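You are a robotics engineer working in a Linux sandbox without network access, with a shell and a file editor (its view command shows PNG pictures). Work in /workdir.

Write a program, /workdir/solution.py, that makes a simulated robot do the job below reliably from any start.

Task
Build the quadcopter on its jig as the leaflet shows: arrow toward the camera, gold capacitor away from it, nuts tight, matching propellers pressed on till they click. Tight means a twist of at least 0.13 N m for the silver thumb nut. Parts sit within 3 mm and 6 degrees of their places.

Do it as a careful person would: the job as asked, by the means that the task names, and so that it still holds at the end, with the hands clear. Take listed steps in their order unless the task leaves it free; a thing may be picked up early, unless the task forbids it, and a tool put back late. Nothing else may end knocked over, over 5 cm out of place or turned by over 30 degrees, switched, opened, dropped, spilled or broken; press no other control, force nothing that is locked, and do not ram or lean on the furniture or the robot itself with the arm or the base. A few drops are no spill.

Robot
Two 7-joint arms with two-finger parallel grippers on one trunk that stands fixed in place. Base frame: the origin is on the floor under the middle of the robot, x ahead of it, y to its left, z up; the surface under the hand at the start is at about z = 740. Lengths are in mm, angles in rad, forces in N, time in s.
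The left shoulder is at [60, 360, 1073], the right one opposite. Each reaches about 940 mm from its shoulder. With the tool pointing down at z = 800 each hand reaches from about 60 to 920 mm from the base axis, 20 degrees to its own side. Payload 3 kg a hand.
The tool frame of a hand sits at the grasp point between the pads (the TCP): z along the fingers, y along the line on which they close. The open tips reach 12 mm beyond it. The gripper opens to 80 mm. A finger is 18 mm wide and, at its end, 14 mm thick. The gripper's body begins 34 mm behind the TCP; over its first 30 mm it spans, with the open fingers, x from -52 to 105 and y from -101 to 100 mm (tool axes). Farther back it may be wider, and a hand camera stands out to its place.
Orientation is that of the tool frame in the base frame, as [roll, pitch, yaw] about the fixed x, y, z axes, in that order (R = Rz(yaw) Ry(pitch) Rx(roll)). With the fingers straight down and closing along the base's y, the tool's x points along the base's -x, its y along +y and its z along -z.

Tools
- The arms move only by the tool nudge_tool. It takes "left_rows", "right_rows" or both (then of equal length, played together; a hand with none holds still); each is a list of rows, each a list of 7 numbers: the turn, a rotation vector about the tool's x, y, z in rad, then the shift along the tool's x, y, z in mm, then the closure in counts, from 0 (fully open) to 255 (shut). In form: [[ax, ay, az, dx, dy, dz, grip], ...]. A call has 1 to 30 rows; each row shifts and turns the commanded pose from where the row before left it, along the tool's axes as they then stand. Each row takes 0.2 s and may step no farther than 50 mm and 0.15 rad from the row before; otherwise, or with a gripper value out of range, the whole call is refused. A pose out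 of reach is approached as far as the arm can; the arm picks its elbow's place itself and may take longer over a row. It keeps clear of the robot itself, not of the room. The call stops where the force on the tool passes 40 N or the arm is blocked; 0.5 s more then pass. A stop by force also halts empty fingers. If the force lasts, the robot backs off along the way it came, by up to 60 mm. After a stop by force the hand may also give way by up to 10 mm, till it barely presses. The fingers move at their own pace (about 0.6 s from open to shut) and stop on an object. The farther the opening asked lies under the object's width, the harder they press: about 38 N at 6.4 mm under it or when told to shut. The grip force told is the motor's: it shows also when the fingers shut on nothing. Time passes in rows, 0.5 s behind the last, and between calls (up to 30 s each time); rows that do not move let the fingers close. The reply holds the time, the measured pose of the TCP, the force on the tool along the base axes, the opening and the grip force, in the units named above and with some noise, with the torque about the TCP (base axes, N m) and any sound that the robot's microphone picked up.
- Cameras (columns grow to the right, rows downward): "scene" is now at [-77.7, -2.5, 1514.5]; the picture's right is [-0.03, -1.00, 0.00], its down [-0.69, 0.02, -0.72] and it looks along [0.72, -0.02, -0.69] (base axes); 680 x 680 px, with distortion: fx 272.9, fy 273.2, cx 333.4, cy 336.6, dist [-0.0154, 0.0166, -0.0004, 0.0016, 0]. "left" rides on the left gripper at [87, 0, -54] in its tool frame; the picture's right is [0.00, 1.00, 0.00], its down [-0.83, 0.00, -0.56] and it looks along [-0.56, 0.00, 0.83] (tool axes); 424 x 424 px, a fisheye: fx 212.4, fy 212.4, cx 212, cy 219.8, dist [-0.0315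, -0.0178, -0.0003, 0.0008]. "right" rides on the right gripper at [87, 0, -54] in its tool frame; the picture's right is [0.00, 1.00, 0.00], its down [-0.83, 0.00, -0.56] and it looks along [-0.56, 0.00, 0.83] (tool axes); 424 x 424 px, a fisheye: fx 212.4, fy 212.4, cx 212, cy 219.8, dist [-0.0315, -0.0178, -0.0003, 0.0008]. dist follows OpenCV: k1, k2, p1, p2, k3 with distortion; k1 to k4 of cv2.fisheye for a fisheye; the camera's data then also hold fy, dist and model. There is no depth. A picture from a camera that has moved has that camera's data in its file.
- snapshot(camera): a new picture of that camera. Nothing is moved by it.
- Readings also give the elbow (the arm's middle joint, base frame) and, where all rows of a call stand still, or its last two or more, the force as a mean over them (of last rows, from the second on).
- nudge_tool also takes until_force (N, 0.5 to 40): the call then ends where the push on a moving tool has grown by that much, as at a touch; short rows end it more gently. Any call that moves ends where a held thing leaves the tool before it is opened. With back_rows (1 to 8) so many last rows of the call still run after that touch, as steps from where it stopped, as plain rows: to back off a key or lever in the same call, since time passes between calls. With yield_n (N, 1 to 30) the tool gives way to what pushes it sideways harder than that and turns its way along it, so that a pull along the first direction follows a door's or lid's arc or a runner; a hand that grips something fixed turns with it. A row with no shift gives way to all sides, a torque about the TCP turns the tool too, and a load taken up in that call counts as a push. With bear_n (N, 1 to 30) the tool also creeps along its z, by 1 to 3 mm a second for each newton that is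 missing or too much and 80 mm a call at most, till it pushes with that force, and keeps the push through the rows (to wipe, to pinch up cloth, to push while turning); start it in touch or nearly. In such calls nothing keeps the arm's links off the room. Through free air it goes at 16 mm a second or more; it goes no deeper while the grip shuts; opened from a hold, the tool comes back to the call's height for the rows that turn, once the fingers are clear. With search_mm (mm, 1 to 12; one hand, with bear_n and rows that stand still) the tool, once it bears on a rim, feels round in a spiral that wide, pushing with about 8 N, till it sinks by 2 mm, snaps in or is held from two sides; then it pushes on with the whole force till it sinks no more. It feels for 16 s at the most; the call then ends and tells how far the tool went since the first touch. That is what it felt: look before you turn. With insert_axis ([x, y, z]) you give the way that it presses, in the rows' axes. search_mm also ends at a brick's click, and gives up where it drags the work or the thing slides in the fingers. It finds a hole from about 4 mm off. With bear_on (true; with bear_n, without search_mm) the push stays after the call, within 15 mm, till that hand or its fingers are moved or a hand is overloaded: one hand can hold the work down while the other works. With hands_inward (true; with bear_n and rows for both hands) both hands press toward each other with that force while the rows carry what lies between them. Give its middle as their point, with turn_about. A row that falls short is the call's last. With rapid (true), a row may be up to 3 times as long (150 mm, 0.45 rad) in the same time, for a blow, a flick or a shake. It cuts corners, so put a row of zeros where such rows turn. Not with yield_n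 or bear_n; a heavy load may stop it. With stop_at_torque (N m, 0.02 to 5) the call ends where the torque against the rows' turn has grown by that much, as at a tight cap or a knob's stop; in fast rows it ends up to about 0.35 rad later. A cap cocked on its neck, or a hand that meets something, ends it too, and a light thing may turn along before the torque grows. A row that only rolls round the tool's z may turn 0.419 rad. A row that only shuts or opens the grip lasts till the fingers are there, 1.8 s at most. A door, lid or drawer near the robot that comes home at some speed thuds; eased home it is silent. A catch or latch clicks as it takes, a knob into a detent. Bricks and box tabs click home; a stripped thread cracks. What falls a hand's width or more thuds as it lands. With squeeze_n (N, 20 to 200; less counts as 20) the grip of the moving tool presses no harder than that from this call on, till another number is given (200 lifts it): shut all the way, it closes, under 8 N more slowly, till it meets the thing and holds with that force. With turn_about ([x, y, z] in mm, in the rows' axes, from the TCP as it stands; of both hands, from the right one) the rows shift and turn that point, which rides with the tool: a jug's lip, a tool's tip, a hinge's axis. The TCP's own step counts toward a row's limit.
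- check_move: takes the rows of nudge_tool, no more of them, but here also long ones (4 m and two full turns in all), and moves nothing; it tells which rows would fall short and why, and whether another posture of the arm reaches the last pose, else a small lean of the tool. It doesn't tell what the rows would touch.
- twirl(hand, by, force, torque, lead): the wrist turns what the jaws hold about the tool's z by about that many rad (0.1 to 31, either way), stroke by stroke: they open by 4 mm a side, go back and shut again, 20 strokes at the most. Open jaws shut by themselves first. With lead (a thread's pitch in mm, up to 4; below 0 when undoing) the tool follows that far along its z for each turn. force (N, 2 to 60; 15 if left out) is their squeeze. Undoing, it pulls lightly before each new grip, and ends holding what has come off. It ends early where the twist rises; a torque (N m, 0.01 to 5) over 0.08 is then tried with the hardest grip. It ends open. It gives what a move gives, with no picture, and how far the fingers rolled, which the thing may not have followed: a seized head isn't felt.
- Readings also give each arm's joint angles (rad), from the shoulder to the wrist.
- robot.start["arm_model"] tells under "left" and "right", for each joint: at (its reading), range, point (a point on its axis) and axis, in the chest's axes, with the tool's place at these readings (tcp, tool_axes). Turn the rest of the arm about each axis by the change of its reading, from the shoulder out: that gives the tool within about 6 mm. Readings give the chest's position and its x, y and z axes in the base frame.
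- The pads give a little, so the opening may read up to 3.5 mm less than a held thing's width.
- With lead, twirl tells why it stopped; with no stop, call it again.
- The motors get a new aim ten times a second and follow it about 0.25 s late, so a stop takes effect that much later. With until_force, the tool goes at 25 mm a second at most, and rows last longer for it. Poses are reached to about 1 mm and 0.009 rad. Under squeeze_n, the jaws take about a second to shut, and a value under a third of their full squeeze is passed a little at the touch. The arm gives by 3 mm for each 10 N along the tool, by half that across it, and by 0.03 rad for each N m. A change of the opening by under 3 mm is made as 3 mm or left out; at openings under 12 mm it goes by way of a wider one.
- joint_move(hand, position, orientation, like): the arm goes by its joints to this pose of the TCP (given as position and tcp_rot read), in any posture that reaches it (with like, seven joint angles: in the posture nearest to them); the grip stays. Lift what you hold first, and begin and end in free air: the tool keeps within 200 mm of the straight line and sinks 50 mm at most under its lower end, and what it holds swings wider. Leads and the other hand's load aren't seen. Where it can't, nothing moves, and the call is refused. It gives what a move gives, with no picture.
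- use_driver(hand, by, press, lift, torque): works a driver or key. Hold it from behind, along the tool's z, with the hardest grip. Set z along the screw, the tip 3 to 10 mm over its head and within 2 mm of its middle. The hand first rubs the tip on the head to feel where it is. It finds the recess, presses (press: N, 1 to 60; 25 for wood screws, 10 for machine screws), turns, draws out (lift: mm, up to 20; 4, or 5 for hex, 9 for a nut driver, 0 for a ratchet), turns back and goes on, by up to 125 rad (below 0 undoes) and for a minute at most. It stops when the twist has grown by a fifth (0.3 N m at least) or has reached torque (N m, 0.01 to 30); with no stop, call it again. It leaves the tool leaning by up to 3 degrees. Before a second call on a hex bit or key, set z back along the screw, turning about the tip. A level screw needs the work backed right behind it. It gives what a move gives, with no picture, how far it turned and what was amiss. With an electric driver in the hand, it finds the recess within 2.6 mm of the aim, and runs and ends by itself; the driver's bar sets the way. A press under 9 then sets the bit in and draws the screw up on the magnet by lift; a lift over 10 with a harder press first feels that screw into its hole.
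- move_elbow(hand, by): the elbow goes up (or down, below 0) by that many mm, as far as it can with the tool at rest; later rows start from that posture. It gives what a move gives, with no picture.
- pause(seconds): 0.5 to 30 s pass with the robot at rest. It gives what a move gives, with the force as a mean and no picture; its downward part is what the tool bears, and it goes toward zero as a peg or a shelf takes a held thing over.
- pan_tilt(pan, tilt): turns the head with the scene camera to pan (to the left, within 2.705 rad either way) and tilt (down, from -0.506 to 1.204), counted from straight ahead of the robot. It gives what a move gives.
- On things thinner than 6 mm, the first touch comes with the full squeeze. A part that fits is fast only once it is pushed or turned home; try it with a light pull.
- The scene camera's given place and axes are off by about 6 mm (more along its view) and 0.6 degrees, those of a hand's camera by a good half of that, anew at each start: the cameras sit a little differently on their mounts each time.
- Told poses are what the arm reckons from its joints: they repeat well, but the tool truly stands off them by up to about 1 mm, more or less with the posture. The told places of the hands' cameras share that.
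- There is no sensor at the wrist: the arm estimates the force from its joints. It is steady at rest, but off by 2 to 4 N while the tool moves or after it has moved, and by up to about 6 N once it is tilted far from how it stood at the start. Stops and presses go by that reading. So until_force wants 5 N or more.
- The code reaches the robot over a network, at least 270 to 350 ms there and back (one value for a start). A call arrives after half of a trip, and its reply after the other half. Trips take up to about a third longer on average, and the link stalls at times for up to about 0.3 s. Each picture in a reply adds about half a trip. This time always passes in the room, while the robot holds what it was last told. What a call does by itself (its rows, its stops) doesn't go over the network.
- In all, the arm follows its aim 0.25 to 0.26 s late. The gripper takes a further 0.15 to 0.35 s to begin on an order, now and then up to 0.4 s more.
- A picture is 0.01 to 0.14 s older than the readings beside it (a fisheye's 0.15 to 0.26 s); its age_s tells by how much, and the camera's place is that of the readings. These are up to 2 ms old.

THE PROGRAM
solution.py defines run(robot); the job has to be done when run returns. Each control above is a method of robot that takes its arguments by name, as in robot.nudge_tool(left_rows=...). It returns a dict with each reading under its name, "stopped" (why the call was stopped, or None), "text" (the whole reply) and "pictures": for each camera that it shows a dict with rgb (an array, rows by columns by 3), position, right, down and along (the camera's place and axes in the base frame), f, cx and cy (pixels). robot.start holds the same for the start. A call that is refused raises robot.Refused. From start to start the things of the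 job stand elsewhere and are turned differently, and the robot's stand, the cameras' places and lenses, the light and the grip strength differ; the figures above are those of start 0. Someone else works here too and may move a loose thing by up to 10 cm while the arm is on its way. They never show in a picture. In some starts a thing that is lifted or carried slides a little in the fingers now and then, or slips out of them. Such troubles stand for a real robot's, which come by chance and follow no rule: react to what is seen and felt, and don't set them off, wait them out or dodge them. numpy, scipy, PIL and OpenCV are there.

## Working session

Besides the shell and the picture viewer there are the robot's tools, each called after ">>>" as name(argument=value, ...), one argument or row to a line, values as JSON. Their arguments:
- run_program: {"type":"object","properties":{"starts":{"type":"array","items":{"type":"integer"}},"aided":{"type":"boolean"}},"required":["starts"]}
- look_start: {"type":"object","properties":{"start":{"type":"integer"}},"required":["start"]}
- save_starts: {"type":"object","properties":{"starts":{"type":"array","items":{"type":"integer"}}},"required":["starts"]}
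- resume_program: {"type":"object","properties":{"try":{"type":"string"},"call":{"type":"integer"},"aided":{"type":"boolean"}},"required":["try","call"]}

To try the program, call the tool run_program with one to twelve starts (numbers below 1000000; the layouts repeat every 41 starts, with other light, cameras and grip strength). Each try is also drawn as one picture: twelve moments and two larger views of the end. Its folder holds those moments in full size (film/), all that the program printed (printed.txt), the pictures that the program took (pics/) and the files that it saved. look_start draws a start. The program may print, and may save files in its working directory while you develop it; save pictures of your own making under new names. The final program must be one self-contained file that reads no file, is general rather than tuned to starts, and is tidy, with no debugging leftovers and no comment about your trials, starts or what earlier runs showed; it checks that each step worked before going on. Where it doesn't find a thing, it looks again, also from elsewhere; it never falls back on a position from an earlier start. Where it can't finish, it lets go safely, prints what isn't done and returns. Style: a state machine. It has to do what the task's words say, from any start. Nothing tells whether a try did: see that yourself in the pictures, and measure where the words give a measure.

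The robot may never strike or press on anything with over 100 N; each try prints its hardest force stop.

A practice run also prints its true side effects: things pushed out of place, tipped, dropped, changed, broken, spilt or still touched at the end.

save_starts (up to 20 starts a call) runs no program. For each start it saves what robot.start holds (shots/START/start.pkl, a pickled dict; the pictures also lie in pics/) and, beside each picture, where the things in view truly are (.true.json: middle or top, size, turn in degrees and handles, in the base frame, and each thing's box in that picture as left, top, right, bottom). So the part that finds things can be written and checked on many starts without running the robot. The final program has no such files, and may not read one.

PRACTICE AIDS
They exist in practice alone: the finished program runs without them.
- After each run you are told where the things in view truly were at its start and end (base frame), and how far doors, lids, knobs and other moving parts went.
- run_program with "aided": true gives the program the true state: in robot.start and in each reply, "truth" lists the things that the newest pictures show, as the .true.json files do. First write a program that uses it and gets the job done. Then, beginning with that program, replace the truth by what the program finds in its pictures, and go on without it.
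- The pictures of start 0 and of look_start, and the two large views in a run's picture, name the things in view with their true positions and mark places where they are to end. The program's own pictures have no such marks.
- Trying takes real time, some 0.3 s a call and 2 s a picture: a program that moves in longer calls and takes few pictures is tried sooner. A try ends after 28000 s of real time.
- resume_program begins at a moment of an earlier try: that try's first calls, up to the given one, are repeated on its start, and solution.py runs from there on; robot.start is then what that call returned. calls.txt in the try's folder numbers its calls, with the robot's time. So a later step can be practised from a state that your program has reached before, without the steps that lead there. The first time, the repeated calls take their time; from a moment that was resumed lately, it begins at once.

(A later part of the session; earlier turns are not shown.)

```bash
        place, agreed = max(fits, key=lambda fit: fit[1])
        if agreed > 0.3:
            self.held = inv(view.tool) @ place
        return agreed > 0.3 and length(step_of(self.held @ self.move.grip.tool)[3:]) < 0.14

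    def align(self):
        """Put the part right over its posts, by pictures that show both."""
        hand, base, views = self.hand, self.base(), []
        start, spreads = hand.aim, [0.4] * 3 + [0.001] * 3
        if self.step.base:
            # The blades hide the motor, and its arm has some play on the bolt.
            spreads = [0.6, 2, 0.4, 0.001, 0.001, 0.02]
            for side in (22, -22):
                hand.move(raised(start @ pose((0, side, 0)), 6), pace=20)
                views.append(hand.look())
            hand.move(start, pace=20)
        views.append(hand.look())
        if not self.check_hold(views[-1]):
            return self.retry("the part has slid in the fingers", self.set_aside)
        for view in views:
            view.hand = view.tool, view.hand[1] + [solid.moved(self.held) for solid in self.thing.kind.solids]
        place, agreed = refine(views, base.place, base.kind.solids, self.scene(base), spreads)
        if self.step.base and agreed > AGREED:
            base.place = place
        self.seat = (place if agreed > AGREED else base.place) @ self.step.seat
        hover = raised(self.holding(self.seat), self.step.post + HOVER)
        hand.move(hover)
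        hand.settle(hover)
        return self.insert

    def insert(self):
        """Lower the part till it touches; where that is too early, feel for the holes."""
        hand, step_ = self.hand, self.step
        hand.move(raised(self.holding(self.seat), -2), pace=1.5, until_force=TOUCH)
        if self.above_seat() > step_.play:
            hand.stay(2, bear_n=10, search_mm=3, insert_axis=[float(way) for way in -hand.tool[2, :3]])
        if self.above_seat() <= step_.play:
            return self.press_home if step_.base else self.let_go
        hand.move(raised(hand.aim, step_.post + HOVER - self.above_seat()), pace=3)
        self.misses += 1
        return self.retry("the part doesn't go down on its posts", self.align if self.misses < 2 else self.set_aside)

    def press_home(self):
        """Press the propeller straight down till it clicks. The arm gives more along the tool than across."""
        hand = self.hand
        give = 0.15 * ((0, 0, -1) - hand.tool[:3, 2] * hand.tool[2, 2])
        reply = hand.move(pose(give * (PRESS + 12)) @ hand.aim, pace=1, until_force=PRESS)
        hand.move(pose(-give * max(hand.force[2], 0)) @ hand.aim)
        self.step.fast = "snap" in (reply.get("heard") or "")
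        if not self.step.fast:
            self.step.fast = bool(hand.move(raised(hand.aim, 5), pace=1, until_force=TOUCH)["stopped"])
        if self.step.fast:
            return self.let_go
        self.misses += 1
        hand.move(raised(hand.aim, self.step.post + HOVER - self.above_seat()), pace=3)
        return self.retry("the propeller didn't click", self.align if self.misses < 2 else self.set_aside)

    def let_go(self):
        self.thing.place = raised(self.seat, np.clip(self.above_seat(), 0, self.step.play - 2.5))
        self.back_off()
        return self.inspect

    def inspect(self):
        """See where the part has ended."""
        thing = self.thing
        sideways = 2 if thing.kind in ARMS.values() else 0.4
        thing.place, agreed = refine([self.hand.look()], thing.place, thing.kind.solids, self.scene(),
                                     [0.4, sideways, 2, 0.01, 0.01, 0.02])
        thing.place = righted(thing.place, thing.kind.middle)
        if agreed > 0.3 and self.is_seated(thing):
            self.loose.append(thing)
            return self.choose_part
        self.lost = thing.middle
        return self.retry("the part doesn't seem to sit on its seat")

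    def tighten(self):
        """Take the nut from straight above, and run it down till it is tight."""
        thing, grip = self.thing, grips(NUT)[0]
        station = Station(NUT, thing.place, self.surroundings(thing))
        options = [(station.stance(hand, grip), hand) for hand in self.hands if station.stance(hand, grip)]
        if not options:
            return self.retry("no hand gets at the nut")
        (_, tool), hand = min(options, key=lambda option: option[0][0] - 3 * (option[1] is self.hand))
        self.hand, self.move, hand.opening = hand, Move(hand, grip, tool, tool, 0), grip.opening
        self.travel(hand, raised(tool, 30))
        if hand.move(tool, pace=3, until_force=TOUCH)["stopped"] or not hand.settle(tool):
            self.back_off()
            return self.retry("the fingers didn't get round the nut")
        rolled = 0
        while rolled < 55 and not self.step.fast:
            reply = hand.twirl(by=min(31, 56 - rolled), force=15, torque=NUT_TORQUE, lead=THREAD_PITCH)
            rolled += max(reply["fingers rolled"], 8)
            self.step.fast = "torque asked" in (reply["stopped"] or "")
        self.back_off()
        self.loose.remove(thing)
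        if not self.step.fast:
            self.lost = thing.middle
            return self.retry("the nut doesn't get tight")
        self.step.play, thing.place[2, 3] = 2.5, self.target()[2, 3]
        return self.inspect

    def finish(self):
        hand = self.hand
        if hand.load:
            hand.load = 0
            hand.move(raised(hand.aim, self.table - hand.aim[2, 3]), pace=4, until_force=TOUCH)
            self.back_off()
        for hand in self.hands:
            self.park(hand)
        undone = [step.name for step in self.steps if not step.part]
        print("Not done: " + ", ".join(undone) if undone else "The quadcopter is built.")


def run(robot):
    Job(robot).run()
P
tail -c 300 src/c_vision.py; tail -c 200 src/d_hand.py; grep -rn "Refused" runs/01*/printed.txt | head -3
```

```text
):
        """Points on the face of the leaflet, which leans back."""
        paper = self._areas("paper", 5, 9) & (self.points[..., 0] > behind)
        foot = self.points[paper & (paper.cumsum(0) == 1)]
        return (foot[:, None] + np.arange(0, 300, 8)[:, None] * (0.25, 0, 1)).reshape(-1, 3)


f.side, **options))
        self.opening = self.gap
        return reply

    def look(self):
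        return View(self.robot.snapshot(camera=self.side)["pictures"][self.side], self.gap, self.mount)
```

```bash
cd /workdir && ls -la . src dev && wc -l src/*.py && cat dev/mk.sh && cat dev/hooks.py
```

```text
.:
total 76
drwxr-xr-x  8 agent agent  4096 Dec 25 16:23 .
drwxr-xr-x 22 root  root   4096 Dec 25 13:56 ..
drwxr-xr-x  3 agent agent  4096 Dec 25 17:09 dev
drwxr-xr-x  2 agent agent  4096 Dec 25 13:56 pics
drwxr-xr-x 26 agent agent  4096 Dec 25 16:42 runs
drwxr-xr-x 42 agent agent  4096 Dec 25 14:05 shots
-rw-r--r--  1 agent agent 41887 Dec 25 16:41 solution.py
drwxr-xr-x  2 agent agent  4096 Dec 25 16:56 src
drwxr-xr-x  3 agent agent  4096 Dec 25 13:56 start0

dev:
total 144
drwxr-xr-x 3 agent agent  4096 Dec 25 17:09 .
drwxr-xr-x 8 agent agent  4096 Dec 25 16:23 ..
-rw-r--r-- 1 agent agent  2444 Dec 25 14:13 ba0.py
-rw-r--r-- 1 agent agent  1536 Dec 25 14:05 base.py
-rw-r--r-- 1 agent agent  3509 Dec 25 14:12 cam.py
-rw-r--r-- 1 agent agent  1872 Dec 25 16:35 drops.py
-rw-r--r-- 1 agent agent  1255 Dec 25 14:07 e1.py
-rw-r--r-- 1 agent agent  1613 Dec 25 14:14 e2.py
-rw-r--r-- 1 agent agent  2469 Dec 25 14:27 e3.py
-rw-r--r-- 1 agent agent  1777 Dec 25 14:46 e4.py
-rw-r--r-- 1 agent agent   917 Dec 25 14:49 e5.py
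-rw-r--r-- 1 agent agent 10287 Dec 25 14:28 fit0.pkl
-rw-r--r-- 1 agent agent  4473 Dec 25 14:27 fit0.py
-rw-r--r-- 1 agent agent  3409 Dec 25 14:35 fit1.py
-rw-r--r-- 1 agent agent 10628 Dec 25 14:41 fit2.pkl
-rw-r--r-- 1 agent agent  3579 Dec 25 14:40 fit2.py
-rw-r--r-- 1 agent agent  1113 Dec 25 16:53 fits.py
-rw-r--r-- 1 agent agent   176 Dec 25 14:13 he1L.npy
-rw-r--r-- 1 agent agent   637 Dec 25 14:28 hf.pkl
-rw-r--r-- 1 agent agent  7331 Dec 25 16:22 hooks.py
-rw-r--r-- 1 agent agent  1431 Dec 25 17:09 lib.py
-rwxr-xr-x 1 agent agent   325 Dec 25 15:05 mk.sh
drwxr-xr-x 4 agent agent  4096 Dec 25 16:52 old
-rw-r--r-- 1 agent agent  2075 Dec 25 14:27 shapes0.py
-rw-r--r-- 1 agent agent  2863 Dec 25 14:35 shapes1.py
-rw-r--r-- 1 agent agent   831 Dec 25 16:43 st.py
-rw-r--r-- 1 agent agent  2117 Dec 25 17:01 t_drop.py
-rw-r--r-- 1 agent agent  2082 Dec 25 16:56 t_find.py
-rw-r--r-- 1 agent agent  1638 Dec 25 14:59 t_plan.py
-rw-r--r-- 1 agent agent  1825 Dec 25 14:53 t_spot.py

src:
total 96
drwxr-xr-x 2 agent agent  4096 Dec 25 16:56 .
drwxr-xr-x 8 agent agent  4096 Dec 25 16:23 ..
-rw-r--r-- 1 agent agent  6117 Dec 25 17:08 a_geom.py
-rw-r--r-- 1 agent agent 13702 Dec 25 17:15 b_models.py
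-rw-r--r-- 1 agent agent 22128 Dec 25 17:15 c_vision.py
-rw-r--r-- 1 agent agent  5963 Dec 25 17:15 d_hand.py
-rw-r--r-- 1 agent agent  6291 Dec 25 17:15 e_plan.py
-rw-r--r-- 1 agent agent 21514 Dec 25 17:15 f_job.py
  165 src/a_geom.py
  296 src/b_models.py
  415 src/c_vision.py
  137 src/d_hand.py
  137 src/e_plan.py
  452 src/f_job.py
 1602 total
#!/bin/bash
# usage: mk.sh 'python code that updates CFG'
cd /workdir
cat src/*.py > solution.py
if [ "$1" != "final" ]; then python3 - "$1" <<'P'
import sys
open('/workdir/solution.py','a').write(open('/workdir/dev/hooks.py').read().replace('#CFG#',sys.argv[1]))
P
fi
python3 -m py_compile solution.py && rm -rf __pycache__


# ======== development hooks
import pickle, time, os, sys
np.set_printoptions(precision=2, suppress=True, linewidth=200)
CFG = dict(stop=None, resume=None, skip=[], only=None)
#CFG#
_LOG = open('log.txt', 'w')
def dbg(*a):
    print(*a, file=_LOG, flush=True)
def fmt(m):
    v = step_of(m); return np.r_[v[:3], np.degrees(v[3:])]
class Spy:
    def __init__(s, robot):
        s.r = robot; s.start = robot.start; s.n = CFG.get('call0', 0); s.truth = robot.start.get('truth'); s.pics = []
    def __getattr__(s, name):
        f = getattr(s.r, name)
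        if not callable(f) or isinstance(f, type): return f
        def call(**k):
            r = f(**k); s.n += 1
            if 'truth' in r: s.truth = r['truth']
            if name == 'snapshot':
                s.last = (s.n, r['pictures'][k['camera']])
                return r
            side = k.get('hand') or ('left' if 'left_rows' in k else 'right')
            if name == 'twirl' or 'sound' in r['text'] or 'click' in r['text']: dbg('   TEXT', ' | '.join(l for l in r['text'].splitlines() if not l.startswith(('left_', 'right_', 'chest', 'head', 'clock')))[:900])
            extra = {a: b for a, b in r.items() if a not in ('text', 'pictures', 'truth', 'clock', 'chest position', 'chest axes', 'head pan, tilt', 'arm_model') and not a.startswith(('left_', 'right_')) and 'joints allow' not in a and b is not None}
            opts = {a: b for a, b in k.items() if not a.endswith('_rows')}
            if opts or extra or CFG.get('verbose'):
                dbg(f'   #{s.n} t{r.get("clock")} {name} {opts} -> p{r.get(side+"_position")} F{r.get(side+"_force")} M{r.get(side+"_moment")} g{r.get(side+"_finger_gap")}', {a: str(b)[:(60 if 'as much as was asked' in str(b) else 400)] for a, b in extra.items()})
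            return r
        return call
_refine = refine
def refine(views, place, solids, others, spreads, reaches=(6, 4, 2.5, 2)):
    out, agreed = _refine(views, place, solids, others, spreads, reaches)
    name = [k.name for k in KINDS + [JIG] if k.solids is solids]
    dbg('   refine', name, [getattr(v, 'n', 0) for v in views], 'd', fmt(inv(place) @ out), 'at', fmt(out)[[0, 1, 2, 5]], f'agreed {agreed:.2f}')
    _FITS.append(dict(views=[(getattr(v, 'n', 0), v.camera, v.tool, getattr(v, 'gap', 80)) for v in views], place=place, out=out, kind=name, spreads=spreads, agreed=agreed,
                      others=[(p, [k.name for k in KINDS + [JIG] if k.solids is s]) for p, s in others]))
    return out, agreed
_FITS = []
_look = Hand.look
def look(self, fixed=()):
    v = _look(self, fixed); v.n = self.robot.last[0]; v.gap = self.gap
    _VIEWS.append((v.n, self.side, self.gap, self.mount, self.robot.truth))
    return v
_VIEWS = []
Hand.look = look
_RNG = np.random.default_rng(int(time.time() * 1e3) % 100000 + os.getpid())
_DROP = dict(arm=False)
_play = Hand._play
def play(self, poses, **options):
    if _DROP['arm'] and len(poses) > 4:
        _DROP['arm'] = False
        k = int(_RNG.integers(2, min(len(poses), 27)))
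        chain = [self.aim] + poses[:k + 3]
        rows = [[*map(float, np.roll(step_of(inv(a) @ b), 3)), 255 if i < k else 60] for i, (a, b) in enumerate(zip(chain, chain[1:]))]
        rows += [[0] * 6 + [60]] * 2
        self.aim = chain[-1]
        self._read(self.robot.nudge_tool(**{f'{self.side}_rows': rows[-30:] if len(rows) <= 30 else rows[:30]}))
        self.opening = self.gap
        dbg(f'   INDUCED DROP at row {k} of {len(poses)}', poses[min(k + 1, len(poses) - 1)][:3, 3])
        raise Dropped
    return _play(self, poses, **options)
Hand._play = play
class Pk(pickle.Pickler):
    def persistent_id(s, o):
        if isinstance(o, Kind): return ('kind', o.name)
        if isinstance(o, Spy): return ('robot',)
        if isinstance(o, type) and o.__name__ in ('Job', 'Hand', 'Thing', 'Step', 'Ground', 'Move', 'Grip', 'View', 'Solid'): return ('class', o.__name__)
class Up(pickle.Unpickler):
    def persistent_load(s, i):
        if i[0] == 'kind': return [k for k in KINDS + [JIG] if k.name == i[1]][0]
        if i[0] == 'robot': return s.robot
        return globals()[i[1]]
def save(job, state, path):
    def plain(o):
        return o
    with open(path, 'wb') as f: Pk(f).dump((job, state))
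def run(robot):
    spy = Spy(robot); t0 = time.time()
    if CFG['resume']:
        u = Up(open(CFG['resume'], 'rb')); u.robot = spy; job, name = u.load(); state = getattr(job, name)
        for old, new in zip(job.steps, leaflet()):
            if old.name == new.name: old.seat, old.post = new.seat, new.post
    else:
        job = Job(spy); state = job.find_jig
    os.makedirs('states', exist_ok=True)
    try:
        while state:
            name = state.__name__
            dbg(f'[{spy.n}] {name} {job.step.name if job.step else ""} ({time.time()-t0:.0f}s)')
            if name in ('next_step', 'align', 'insert', 'tighten', 'press_home', 'choose_part', 'let_go'): save(job, name, f'states/{spy.n}_{name}.pkl')
            if CFG['stop'] and eval(CFG['stop']): break
            if name == 'carry' and CFG.get('drop') and eval(CFG['drop']): _DROP['arm'] = True
            try:
                if name == 'tighten' and CFG.get('notwirl'): state = job.let_go; continue
                state = state()
                if state and state.__name__ in ('search', 'finish') and job.tries >= 1 and job.step: job.steps.remove(job.step); state = job.next_step
            except Dropped:
                h = job.hand; at = h.tool[:3, 3].copy(); job.held = None; h.opening = OPEN
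                dbg('   DROPPED', job.step.name, name, at)
                h.move(raised(h.aim, 40))
                for dx, dy, hd, ln, d in [(0, 0, 0, 0, 240), (0, 0, 0, 0.45, 190), (0, 0, -1.2, 0, 190), (0, 0, 0.8, 0.1, 190)]:
                    g = looking_at((at[0], at[1], job.table + 15), hd * h.sign, ln, d)
                    if h.spare_reach(g) > 0: job.travel(h, g); job.look(h)
                save(job, name, f'states/{spy.n}_dropped.pkl')
                job.steps = [s for s in job.steps if s is not job.step]; state = job.next_step
                for s in job.steps:
                    if s.base is job.step: s.seat = s.base.seat @ s.seat; s.base = None; s.gone = True
            if name == 'calibrate':
                for h in job.hands: dbg('   mount', fmt(inv(MOUNT) @ h.mount))
                dbg('   jig', fmt(job.jig.place))
            if name == 'survey':
                for t in job.loose: dbg('   ', t.kind.name, fmt(t.place)[[0, 1, 2, 5]])
                if CFG['only']: job.steps = [s for s in job.steps if any(o in s.name for o in CFG['only'])]
            if name == 'choose_part' and job.move:
                m = job.move; dbg('   plan', m.hand.side, 'grip', fmt(inv(tool_pose((0,0,0),0)) @ m.grip.tool), f'cost {m.cost:.1f}', 'rest' if m.rest is not None else '', f'twist {np.degrees(m.hand.twist(job.pick_pose())):.0f} spare {m.hand.spare_reach(job.pick_pose()):.0f}')
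            if name == 'grasp' and job.held is not None: dbg('   held', fmt(job.held @ job.move.grip.tool), 'gap', job.hand.gap)
            if name in ('align', 'insert', 'press_home', 'tighten') and job.held is not None: dbg('   part vs seat', fmt(inv(job.seat @ flat(0, 0, 0, job.move.put_turn)) @ job.hand.tool @ job.held))
    finally:
        pickle.dump((_FITS, _VIEWS), open('fits.pkl', 'wb'))
```

```bash
cd /workdir && cat src/a_geom.py src/b_models.py
```

```text
import itertools
from dataclasses import dataclass
from functools import cached_property, lru_cache

import cv2
import numpy as np
from scipy.spatial import cKDTree
from scipy.spatial.transform import Rotation

# ---------------------------------------------------------------- poses (4 x 4 matrices, mm)


def pose(position=(0, 0, 0), rotation=None):
    matrix = np.eye(4)
    matrix[:3, 3] = position
    if rotation is not None:
        matrix[:3, :3] = rotation
    return matrix


def spin(vector):
    """A pure turn by a rotation vector."""
    return pose(rotation=Rotation.from_rotvec(vector).as_matrix())


def flat(x, y, z=0.0, yaw=0.0):
    """An upright pose."""
    return pose((x, y, z)) @ spin((0, 0, yaw))


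def step(vector):
    """A pose from three shifts and a rotation vector."""
    return pose(vector[:3]) @ spin(vector[3:])


def step_of(matrix):
    return np.append(matrix[:3, 3], Rotation.from_matrix(matrix[:3, :3]).as_rotvec())


def inv(matrix):
    back = matrix[:3, :3].T
    return pose(-back @ matrix[:3, 3], back)


def apply(matrix, points):
    return np.asarray(points, float) @ matrix[:3, :3].T + matrix[:3, 3]


def yaw_of(matrix):
    return float(np.arctan2(matrix[1, 0], matrix[0, 0]))


def wrap(angle, period=2 * np.pi):
    return (angle + period / 2) % period - period / 2


def raised(matrix, height):
    return pose((0, 0, height)) @ matrix


def length(vector):
    return np.linalg.norm(vector, axis=-1)


def about(matrix, point, change):
    """The pose after a change in the base's axes that is made about this point of it."""
    pivot = apply(matrix, point)
    return pose(pivot) @ change @ pose(-pivot) @ matrix


def tilt_of(matrix):
    return float(np.arccos(np.clip(matrix[2, 2], -1, 1)))


def righted(matrix, point, share=1.0):
    """The pose with a share of its tilt taken out, about this point of it."""
    axis = np.cross(matrix[:3, 2], (0, 0, 1)) + (1e-9, 0, 0)
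    return about(matrix, point, spin(axis / length(axis) * tilt_of(matrix) * share))


# ---------------------------------------------------------------- shapes


class Solid:
    """A convex prism or frustum: two rings of corners, joined by side faces, of one stuff."""

    def __init__(self, low, high, stuff, smooth=False):
        self.low, self.high = np.asarray(low, float), np.asarray(high, float)
        self.stuff, self.smooth = stuff, smooth
        self.corners = np.vstack([self.low, self.high])
        self.middle = self.corners.mean(0)
        self.radius = length(self.corners - self.middle).max()
        along = np.roll(self.low + self.high, -1, 0) - self.low - self.high
        caps = [np.cross(ring - self.middle, np.roll(ring, -1, 0) - self.middle).sum(0)
                for ring in (self.low, self.high)]
        normals = np.vstack([np.cross(along, self.high - self.low), caps])
        anchors = np.vstack([self.low, self.low[:1], self.high[:1]])
        normals *= (np.sign(((anchors - self.middle) * normals).sum(1)) / length(normals))[:, None]
        self.normals, self.offsets = normals, (self.corners @ normals.T).max(0)

    def moved(self, matrix):
        return Solid(apply(matrix, self.low), apply(matrix, self.high), self.stuff, self.smooth)

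    def entry(self, origin, rays):
        """How far each ray goes before it enters the solid (inf: it misses)."""
        far = np.full(len(rays), np.inf)
        toward = self.middle - origin
        near = np.flatnonzero(toward @ toward - (rays @ toward) ** 2 < self.radius ** 2)
        if len(near):
            slope = rays[near] @ self.normals.T
            reach = (self.offsets - self.normals @ origin) / np.where(slope == 0, 1e-12, slope)
            enter = np.where(slope < 0, reach, -np.inf).max(1)
            leave = np.where(slope >= 0, reach, np.inf).min(1)
            far[near] = np.where((enter <= leave) & (enter > 0), enter, np.inf)
        return far

    def gap(self, points):
        """A lower bound of each point's distance from the solid (below 0: inside)."""
        return (points @ self.normals.T - self.offsets).max(1)

    def normals_at(self, points):
        return self.normals[(points @ self.normals.T - self.offsets).argmax(-1)]

    def wires(self):
        """Points along its edges, at most 4 mm apart."""
        n = len(self.low)
        every = max(n // 8, 1)
        pairs = [(ring[i], ring[(i + every) % n]) for ring in (self.low, self.high) for i in range(0, n, every)]
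        pairs += list(zip(self.low[::every], self.high[::every]))
        return np.vstack([np.linspace(a, b, int(length(b - a) / 4) + 1, endpoint=False) for a, b in pairs])

    def outlines(self, eye):
        """The edges that can show from eye, each as a chain of corner numbers."""
        n = len(self.low)
        ring = np.append(np.arange(n), 0)
        faces_eye = self.normals[:n] @ eye > self.offsets[:n]
        before = np.roll(faces_eye, 1)
        uprights = np.flatnonzero(faces_eye != before if self.smooth else faces_eye | before)
        return [ring, ring + n] + [np.array([i, i + n]) for i in uprights]


def prism(outline, z0, z1, stuff, smooth=False):
    outline = np.asarray(outline, float)
    low, high = (np.column_stack([outline, np.full(len(outline), z)]) for z in (z0, z1))
    return Solid(low, high, stuff, smooth)


def box(x0, x1, y0, y1, z0, z1, stuff):
    return prism([(x0, y0), (x1, y0), (x1, y1), (x0, y1)], z0, z1, stuff)


def rod(x, y, radius, z0, z1, stuff, top_radius=None, sides=32):
    angles = np.arange(sides) * 2 * np.pi / sides
    rings = [np.column_stack([x + r * np.cos(angles), y + r * np.sin(angles), np.full(sides, z)])
             for r, z in ((radius, z0), (top_radius or radius, z1))]
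    return Solid(*rings, stuff, smooth=True)


def rounded_square(half, corner, z0, z1, stuff):
    outline = [((half - corner) * np.sign(np.cos(q * np.pi / 2 + 0.7)) + corner * np.cos(angle),
                (half - corner) * np.sign(np.sin(q * np.pi / 2 + 0.7)) + corner * np.sin(angle))
               for q in range(4) for angle in (q + np.linspace(0, 1, 6)) * np.pi / 2]
    return prism(outline, z0, z1, stuff, smooth=True)


# ---------------------------------------------------------------- what the things look like

# Brightness and two hues (see tint), then the spread of the brightness and of the hues.
LOOKS = {
    "vague": (0, 0, 0, 1e3, 1e3),
    "table": (-0.74, -0.051, -0.067, 0.3, 0.018),
    "wood": (-0.7, 0.065, 0.12, 0.35, 0.028),
    "paper": (-0.15, 0.004, 0.02, 0.25, 0.02),
    "grey": (-0.42, -0.004, -0.005, 0.27, 0.014),
    "black": (-1.36, 0.003, 0.003, 0.27, 0.03),
    "pad": (-1.12, -0.004, -0.005, 0.22, 0.02),
    "finger": (-0.04, -0.005, -0.005, 0.22, 0.018),
    "steel": (-0.3, 0, 0, 0.4, 0.02),
    "silver": (-0.23, 0.005, 0.012, 0.3, 0.022),
    "white": (-0.05, 0.004, 0.02, 0.27, 0.02),
    "gold": (-0.42, 0.088, 0.263, 0.3, 0.04),
    "amber": (-0.55, 0.158, 0.194, 0.3, 0.04),
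    "green": (-0.62, -0.2, 0.17, 0.33, 0.05),
    "orange": (-0.5, 0.255, 0.228, 0.33, 0.05),
    "red": (-1.15, 0.43, 0.24, 0.35, 0.08),
    "blue": (-1.0, -0.06, -0.165, 0.3, 0.05),
    "board": (-0.91, -0.175, 0.04, 0.3, 0.05),
    "hole": (-1.8, 0.07, 0.08, 0.45, 0.1),
}

CORNERS = [(1, 1), (1, -1), (-1, -1), (-1, 1)]
BOLT, BOLT_TOP = 32.0, 71.5
PIN, PIN_TOP = 15.25, 50.0
FRAME_TOP = 22.0
MOTOR_OUT = 124.8
TRAY_TOP = 8.0


def jig_solids():
    """The jig with the frame on it. The origin is on the table; the frame's camera looks along -x."""
    solids = [box(-49.9, 49.9, -49.9, 49.9, 0, 18, "grey"),
              rounded_square(41.9, 8.4, 18, FRAME_TOP, "black"),
              box(40, 73.3, -11.6, 11.6, 18, FRAME_TOP, "black"),
              box(51.9, 73.8, -8, 8, 20.1, 29.4, "gold"),
              box(-77.4, -40, -14.4, 14.4, 18, FRAME_TOP, "black"),
              box(-74, -53, -10, 10, 20, 40, "black"),
              box(-86, -74, -7, 7, 22, 37, "vague")]
    for side in (1, -1):
        solids += [box(-24, 24, 42.2 * side, 49 * side, 18, 24.3, "grey"),
                   box(-74.8, -52.1, 9.8 * side, 13.5 * side, FRAME_TOP, 41.5, "amber")]
    for sx, sy in CORNERS:
        outward = flat(0, 0, 0, np.arctan2(sy, sx))
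        solids += [box(42.2 * sx, 49 * sx, 15.9 * sy, 26.1 * sy, 18, 24.3, "grey"),
                   box(50, 113.6, -11, 11, 0, 4.8, "grey").moved(outward),
                   box(112.6, 134.7, -10.9, 10.9, 0, 21.2, "grey").moved(outward),
                   rod(sx * BOLT, sy * BOLT, 2.56, FRAME_TOP, 60.4, "vague", sides=12),
                   rod(sx * BOLT, sy * BOLT, 2.69, 60.4, 71.2, "steel", sides=12),
                   rod(sx * PIN, sy * PIN, 1.36, FRAME_TOP, 36, "vague", sides=12),
                   rod(sx * PIN, sy * PIN, 1.36, 36, 49.8, "steel", sides=12)]
    return solids


def arm_solids(colour):
    """A motor arm. The origin is under the motor's shaft; the bar points along -x."""
    return [box(-111.8, -10, -7.5, 7.5, 0, 5.95, "black"),
            box(-43, -26.8, -7.67, 7.67, -0.1, 6.8, colour),
            rod(0, 0, 13.4, 0, 18.8, "black"),
            rod(0, 0, 14.06, 18.8, 21.9, colour),
            rod(0, 0, 14.06, 21.9, 23.8, colour, top_radius=12.1),
            rod(0, 0, 10.5, 23.8, 23.85, "vague", sides=12),
            rod(0, 0, 1.94, 23.8, 32, "steel", sides=12),
            rod(BOLT * 2 ** 0.5 - MOTOR_OUT, 0, 2.43, 5.95, 5.97, "hole", sides=16),
            rod(PIN * 2 ** 0.5 - MOTOR_OUT, 0, 1.46, 5.95, 5.97, "hole", sides=16)]


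def propeller_solids(colour, blade_pitch):
    edge = [(7, 3.85), (14, 6.42), (23, 8.22), (34, 8.86), (45, 7.45), (55, 5.3), (62.7, 1.73)]
    blade = prism(edge + [(x, -y) for x, y in edge[::-1]], -0.4, 0.4, colour, smooth=True)
    hub = [(0, 8.58), (14.06, 8.58), (17, 6.71), (19, 4.05), (19.94, 2)]
    return ([rod(0, 0, r0, z0, z1, colour, top_radius=r1) for (z0, r0), (z1, r1) in zip(hub, hub[1:])]
            + [blade.moved(flat(0, 0, 6.2, yaw) @ spin((blade_pitch, 0, 0))) for yaw in (0, np.pi)])


def grommets(height):
    return [solid for sx, sy in CORNERS for solid in (
        rod(sx * PIN, sy * PIN, 3.45, 0, height, "gold", sides=16),
        rod(sx * PIN, sy * PIN, 1.62, height, height + 0.02, "hole", sides=12))]


def speed_controller_solids():
    """The gold capacitor lies toward +x."""
    capacitor = rod(0, 0, 3.86, -8.84, 8.84, "gold", sides=16)
    return [rounded_square(20.9, 3.4, 4.1, 5.9, "blue"),
            box(-9.94, 9.94, -20.95, 20.95, 5.9, 8.87, "white"),
            capacitor.moved(pose((25.2, 0, 5.3)) @ spin((np.pi / 2, 0, 0)))] + grommets(9.75)


def flight_controller_solids():
    """The arrow points toward -x."""
    return [rounded_square(19.4, 3.5, 3.7, 5.6, "board"),
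            box(-7.07, 7.07, 12.9, 19.55, 5.6, 8.9, "white"),
            box(-7.07, 7.07, -19.55, -12.9, 5.6, 8.9, "white"),
            box(-5.7, 5.3, -3.17, 3.17, 5.6, 5.8, "white"),
            prism([(-5.7, -8.43), (-5.7, 8.43), (-17.2, 0)], 5.6, 5.8, "white"),
            box(8.05, 15.9, -3.93, 3.93, 5.6, 6.4, "black")] + grommets(9.5)


def plate_solids():
    return ([rounded_square(40.6, 7.7, 0, 3.5, "black"), rod(0, 0, 12.06, 3.5, 13.85, "white"),
             rod(0, 0, 12.06, 13.85, 15.1, "white", top_radius=11.06)]
            + [rod(sx * BOLT, sy * BOLT, 2.6, 3.5, 3.52, "vague", sides=16) for sx, sy in CORNERS])


def bore(radius, height):
    return [rod(0, 0, radius, z, z + 0.02, "hole", sides=16) for z in (-0.02, height)]


def sleeve_solids():
    return [rod(0, 0, 5.77, 0, 30.1, "red")] + bore(2.53, 30.1)


def nut_solids():
    return [rod(0, 0, 5.5, 0, 5, "silver"), rod(0, 0, 9.14, 5, 15.1, "silver")] + bore(2.59, 15.1)


@dataclass(frozen=True)
class Hold:
    """A place on a part where the fingers can take it."""
    width: float                # between the fingers
    depth: float                # how high over the part's foot the finger tips end
    along: float = 0            # where along the part's x
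    headings: tuple = (0,)      # how the hand may be turned against the part, in degrees
    cost: float = 0


@dataclass(eq=False)
class Kind:
    name: str
    solids: list
    mark: str                   # the stuff by which it is spotted
    mark_area: float
    period: float               # the turn after which it looks the same (0: it is round)
    holds: tuple = ()
    sway: float = 0.35          # how far it may lean from standing or lying, once it has fallen
    reversible: bool = False

    @cached_property
    def frame(self):
        """Points along all its edges."""
        return np.vstack([solid.wires() for solid in self.solids])

    @cached_property
    def middle(self):
        return (self.frame.min(0) + self.frame.max(0)) / 2

    @cached_property
    def size(self):
        return length(self.frame - self.middle).max()

    @cached_property
    def skin(self):
        """Points on its surface, with their normals and stuffs. Small patches get more than their share."""
        even = np.arange(60000)[:, None] * 1.2207440846 ** -np.arange(1.0, 4) % 1
        points = self.frame.min(0) - 1 + even * (np.ptp(self.frame, axis=0) + 2)
        gaps = np.array([solid.gap(points) for solid in self.solids]).T
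        found = {}
        for point, gap in zip(points[np.abs(gaps.min(1) - 0.3) < 0.3], gaps[np.abs(gaps.min(1) - 0.3) < 0.3]):
            solid = self.solids[gap.argmin()]
            normal = solid.normals_at(point)
            if solid.stuff not in ("vague", "hole"):
                found.setdefault(solid.stuff, []).append((point - gap.min() * normal, normal))
        scale = 200 / sum(len(patch) ** 0.6 for patch in found.values())
        chosen = [(*sample, stuff) for stuff, patch in found.items()
                  for sample in patch[:round(scale * len(patch) ** 0.6)]]
        return [np.array(column) for column in zip(*chosen)]

    def turns(self):
        """The turns that leave it as it is."""
        return [flat(0, 0, 0, yaw) for yaw in np.arange(0, 2 * np.pi - 0.01, self.period or np.pi / 12)]

    def like(self, place, wanted):
        """The pose that is the same as place for such a part, and nearest to the wanted one."""
        yaw = yaw_of(inv(place) @ wanted)
        return place @ flat(0, 0, 0, yaw - wrap(yaw, self.period) if self.period else yaw)

    def way_up(self, place):
        if self.reversible and place[2, 2] < 0:
            return about(place, self.middle, spin(np.pi * place[:3, 0]))
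        return place


def motor_arm(colour):
    bar = [Hold(15, depth, along, (0, 180), 0.7 * (depth > 0) + abs(along + 48) / 10)
           for depth in (-3, 0.8) for along in (-48, -54, -42)]
    return Kind(f"{colour} motor arm", arm_solids(colour), colour, 450, 2 * np.pi,
                (*bar, Hold(27.5, 7.5, 0, (90, 270), 12)))


def propeller(colour, blade_pitch):
    return Kind(f"{colour} propeller", propeller_solids(colour, blade_pitch), colour, 1300, np.pi,
                (Hold(17.2, 3, 0, (0, 12, -12, 22, -22)), Hold(17.2, 8, 0, (90,), 8)))


JIG = Kind("jig", jig_solids(), "gold", 400, 2 * np.pi)
ARMS = {colour: motor_arm(colour) for colour in ("green", "orange")}
PROPELLERS = {"green": propeller("green", -0.33), "orange": propeller("orange", 0.33)}
SPEED_CONTROLLER = Kind("speed controller", speed_controller_solids(), "white", 700, 2 * np.pi,
                        (Hold(41.8, 1.5, 0, (0, 180)),))
FLIGHT_CONTROLLER = Kind("flight controller", flight_controller_solids(), "board", 700, 2 * np.pi,
                         (*(Hold(39, 1.5, along, (0, 180), abs(along) / 8) for along in (0, -5, 5)),
                          Hold(38.8, 1.5, 0, (90, 270), 3)))
SLEEVE = Kind("red sleeve", sleeve_solids(), "red", 280, 0, (Hold(11.5, 14),), reversible=True)
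PLATE = Kind("top plate", plate_solids(), "white", 520, np.pi / 2, (Hold(24.1, 4.8, 0, (0, 20, -20, 45)),))
NUT = Kind("thumb nut", nut_solids(), "silver", 230, 0, (Hold(18.3, 5.5),), sway=0)
KINDS = [*ARMS.values(), *PROPELLERS.values(), PLATE, SPEED_CONTROLLER, FLIGHT_CONTROLLER, SLEEVE, NUT]


@dataclass(eq=False)
class Thing:
    kind: Kind
    place: np.ndarray

    @property
    def shape(self):
        return self.place, self.kind.solids

    @property
    def middle(self):
        return apply(self.place, self.kind.middle)

    @property
    def frame(self):
        return apply(self.place, self.kind.frame)


@dataclass(eq=False)
class Step:
    """A part to fit."""
    name: str
    kind: Kind
    seat: np.ndarray            # where its foot ends
    post: float                 # how far the posts that take it stand out there
    play: float = 2.5           # how high over its seat it may stop when it is put on
    base: "Step" = None         # the step whose part carries this one, where the jig doesn't
    fast: bool = True           # false as long as it has yet to be tightened or clicked
    part: Thing = None          # the part, once it sits there


def leaflet():
    """The steps of the leaflet, in its order."""
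    arms, sleeves, nuts, propellers = [], [], [], []
    arm_top = FRAME_TOP + 6

    def on_jig(name, kind, seat, post_top=BOLT_TOP, **more):
        return Step(name, kind, seat, post_top - seat[2, 3], **more)

    for (sx, sy), corner in zip(CORNERS, ("far left", "far right", "near right", "near left")):
        colour = "green" if sx == sy else "orange"
        outward = flat(0, 0, FRAME_TOP, np.arctan2(sy, sx))
        arms.append(on_jig(f"{corner} motor arm", ARMS[colour], outward @ flat(MOTOR_OUT, 0)))
        sleeves.append(on_jig(f"{corner} sleeve", SLEEVE, flat(sx * BOLT, sy * BOLT, arm_top)))
        nuts.append(on_jig(f"{corner} nut", NUT, flat(sx * BOLT, sy * BOLT, arm_top + 33.5), play=6.5, fast=False))
        propellers.append(Step(f"{corner} propeller", PROPELLERS[colour], flat(0, 0, 24), 9, 4, arms[-1], False))
    boards = [on_jig(kind.name, kind, flat(0, 0, foot), PIN_TOP)
              for kind, foot in ((SPEED_CONTROLLER, arm_top), (FLIGHT_CONTROLLER, arm_top + 9.8))]
    return arms + boards + sleeves + [on_jig(PLATE.name, PLATE, flat(0, 0, arm_top + 30))] + nuts + propellers


@lru_cache(maxsize=64)
def hand_solids(gap):
    """The hand as its own camera sees it, in the tool's frame."""
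    solids = [box(-14.1, 14.1, -100, 100, -90, -33.55, "finger")]
    for side in (1, -1):
        def ring(half, inner, outer, z):
            return [(x, side * (gap / 2 + y), z) for x, y in
                    ((0.2 - half, inner), (0.2 + half, inner), (0.2 + half, outer), (0.2 - half, outer))]

        solids += [Solid(ring(8.75, 0, 3, -4.7), ring(8.75, 0, 3, 10.65), "vague"),
                   Solid(ring(8.7, 3, 9.4, -4.65), ring(8.7, 3, 9.4, 10.6), "pad"),
                   Solid(ring(8.7, 9.4, 14.4, -5), ring(8.7, 9.4, 14.4, 10.7), "finger"),
                   Solid(ring(9.1, 8, 15.5, -5), ring(10.25, 18, 26.1, -22.75), "finger"),
                   Solid(ring(10.4, 11.6, 25.2, -34), ring(10.4, 11.6, 25.2, -22.75), "finger")]
    return solids


@lru_cache(maxsize=64)
def hand_hull(narrow, wide):
    """The room that the hand takes, in the tool's frame, with the fingers anywhere between two gaps."""
    lens = prism([(68, -60), (90, -44), (106, -64), (86, -84)], -16, 16, "black")
    solids = [box(-21, 21, -101, 101, -110, -33.5, "finger"), box(-53, 0, -28, 28, -100, -45, "black"),
              lens.moved(spin((np.pi / 2, 0, 0))), box(0, 90, -8, 8, -100, -62, "black"),
              rod(0, 0, 50, -260, -95, "finger", sides=12)]
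    for side in (1, -1):
        inner, outer = side * narrow / 2, side * (wide / 2 + 15.5)
        link = prism([(inner, -5), (outer, -5), (outer + 11 * side, -22), (outer + 11 * side, -34), (inner, -34)],
                     -10.5, 10.5, "finger")
        solids += [box(-9, 9, inner, outer, -6, 12, "pad"),
                   link.moved(pose(rotation=[[0, 0, 1], [1, 0, 0], [0, 1, 0]]))]
    return solids
```

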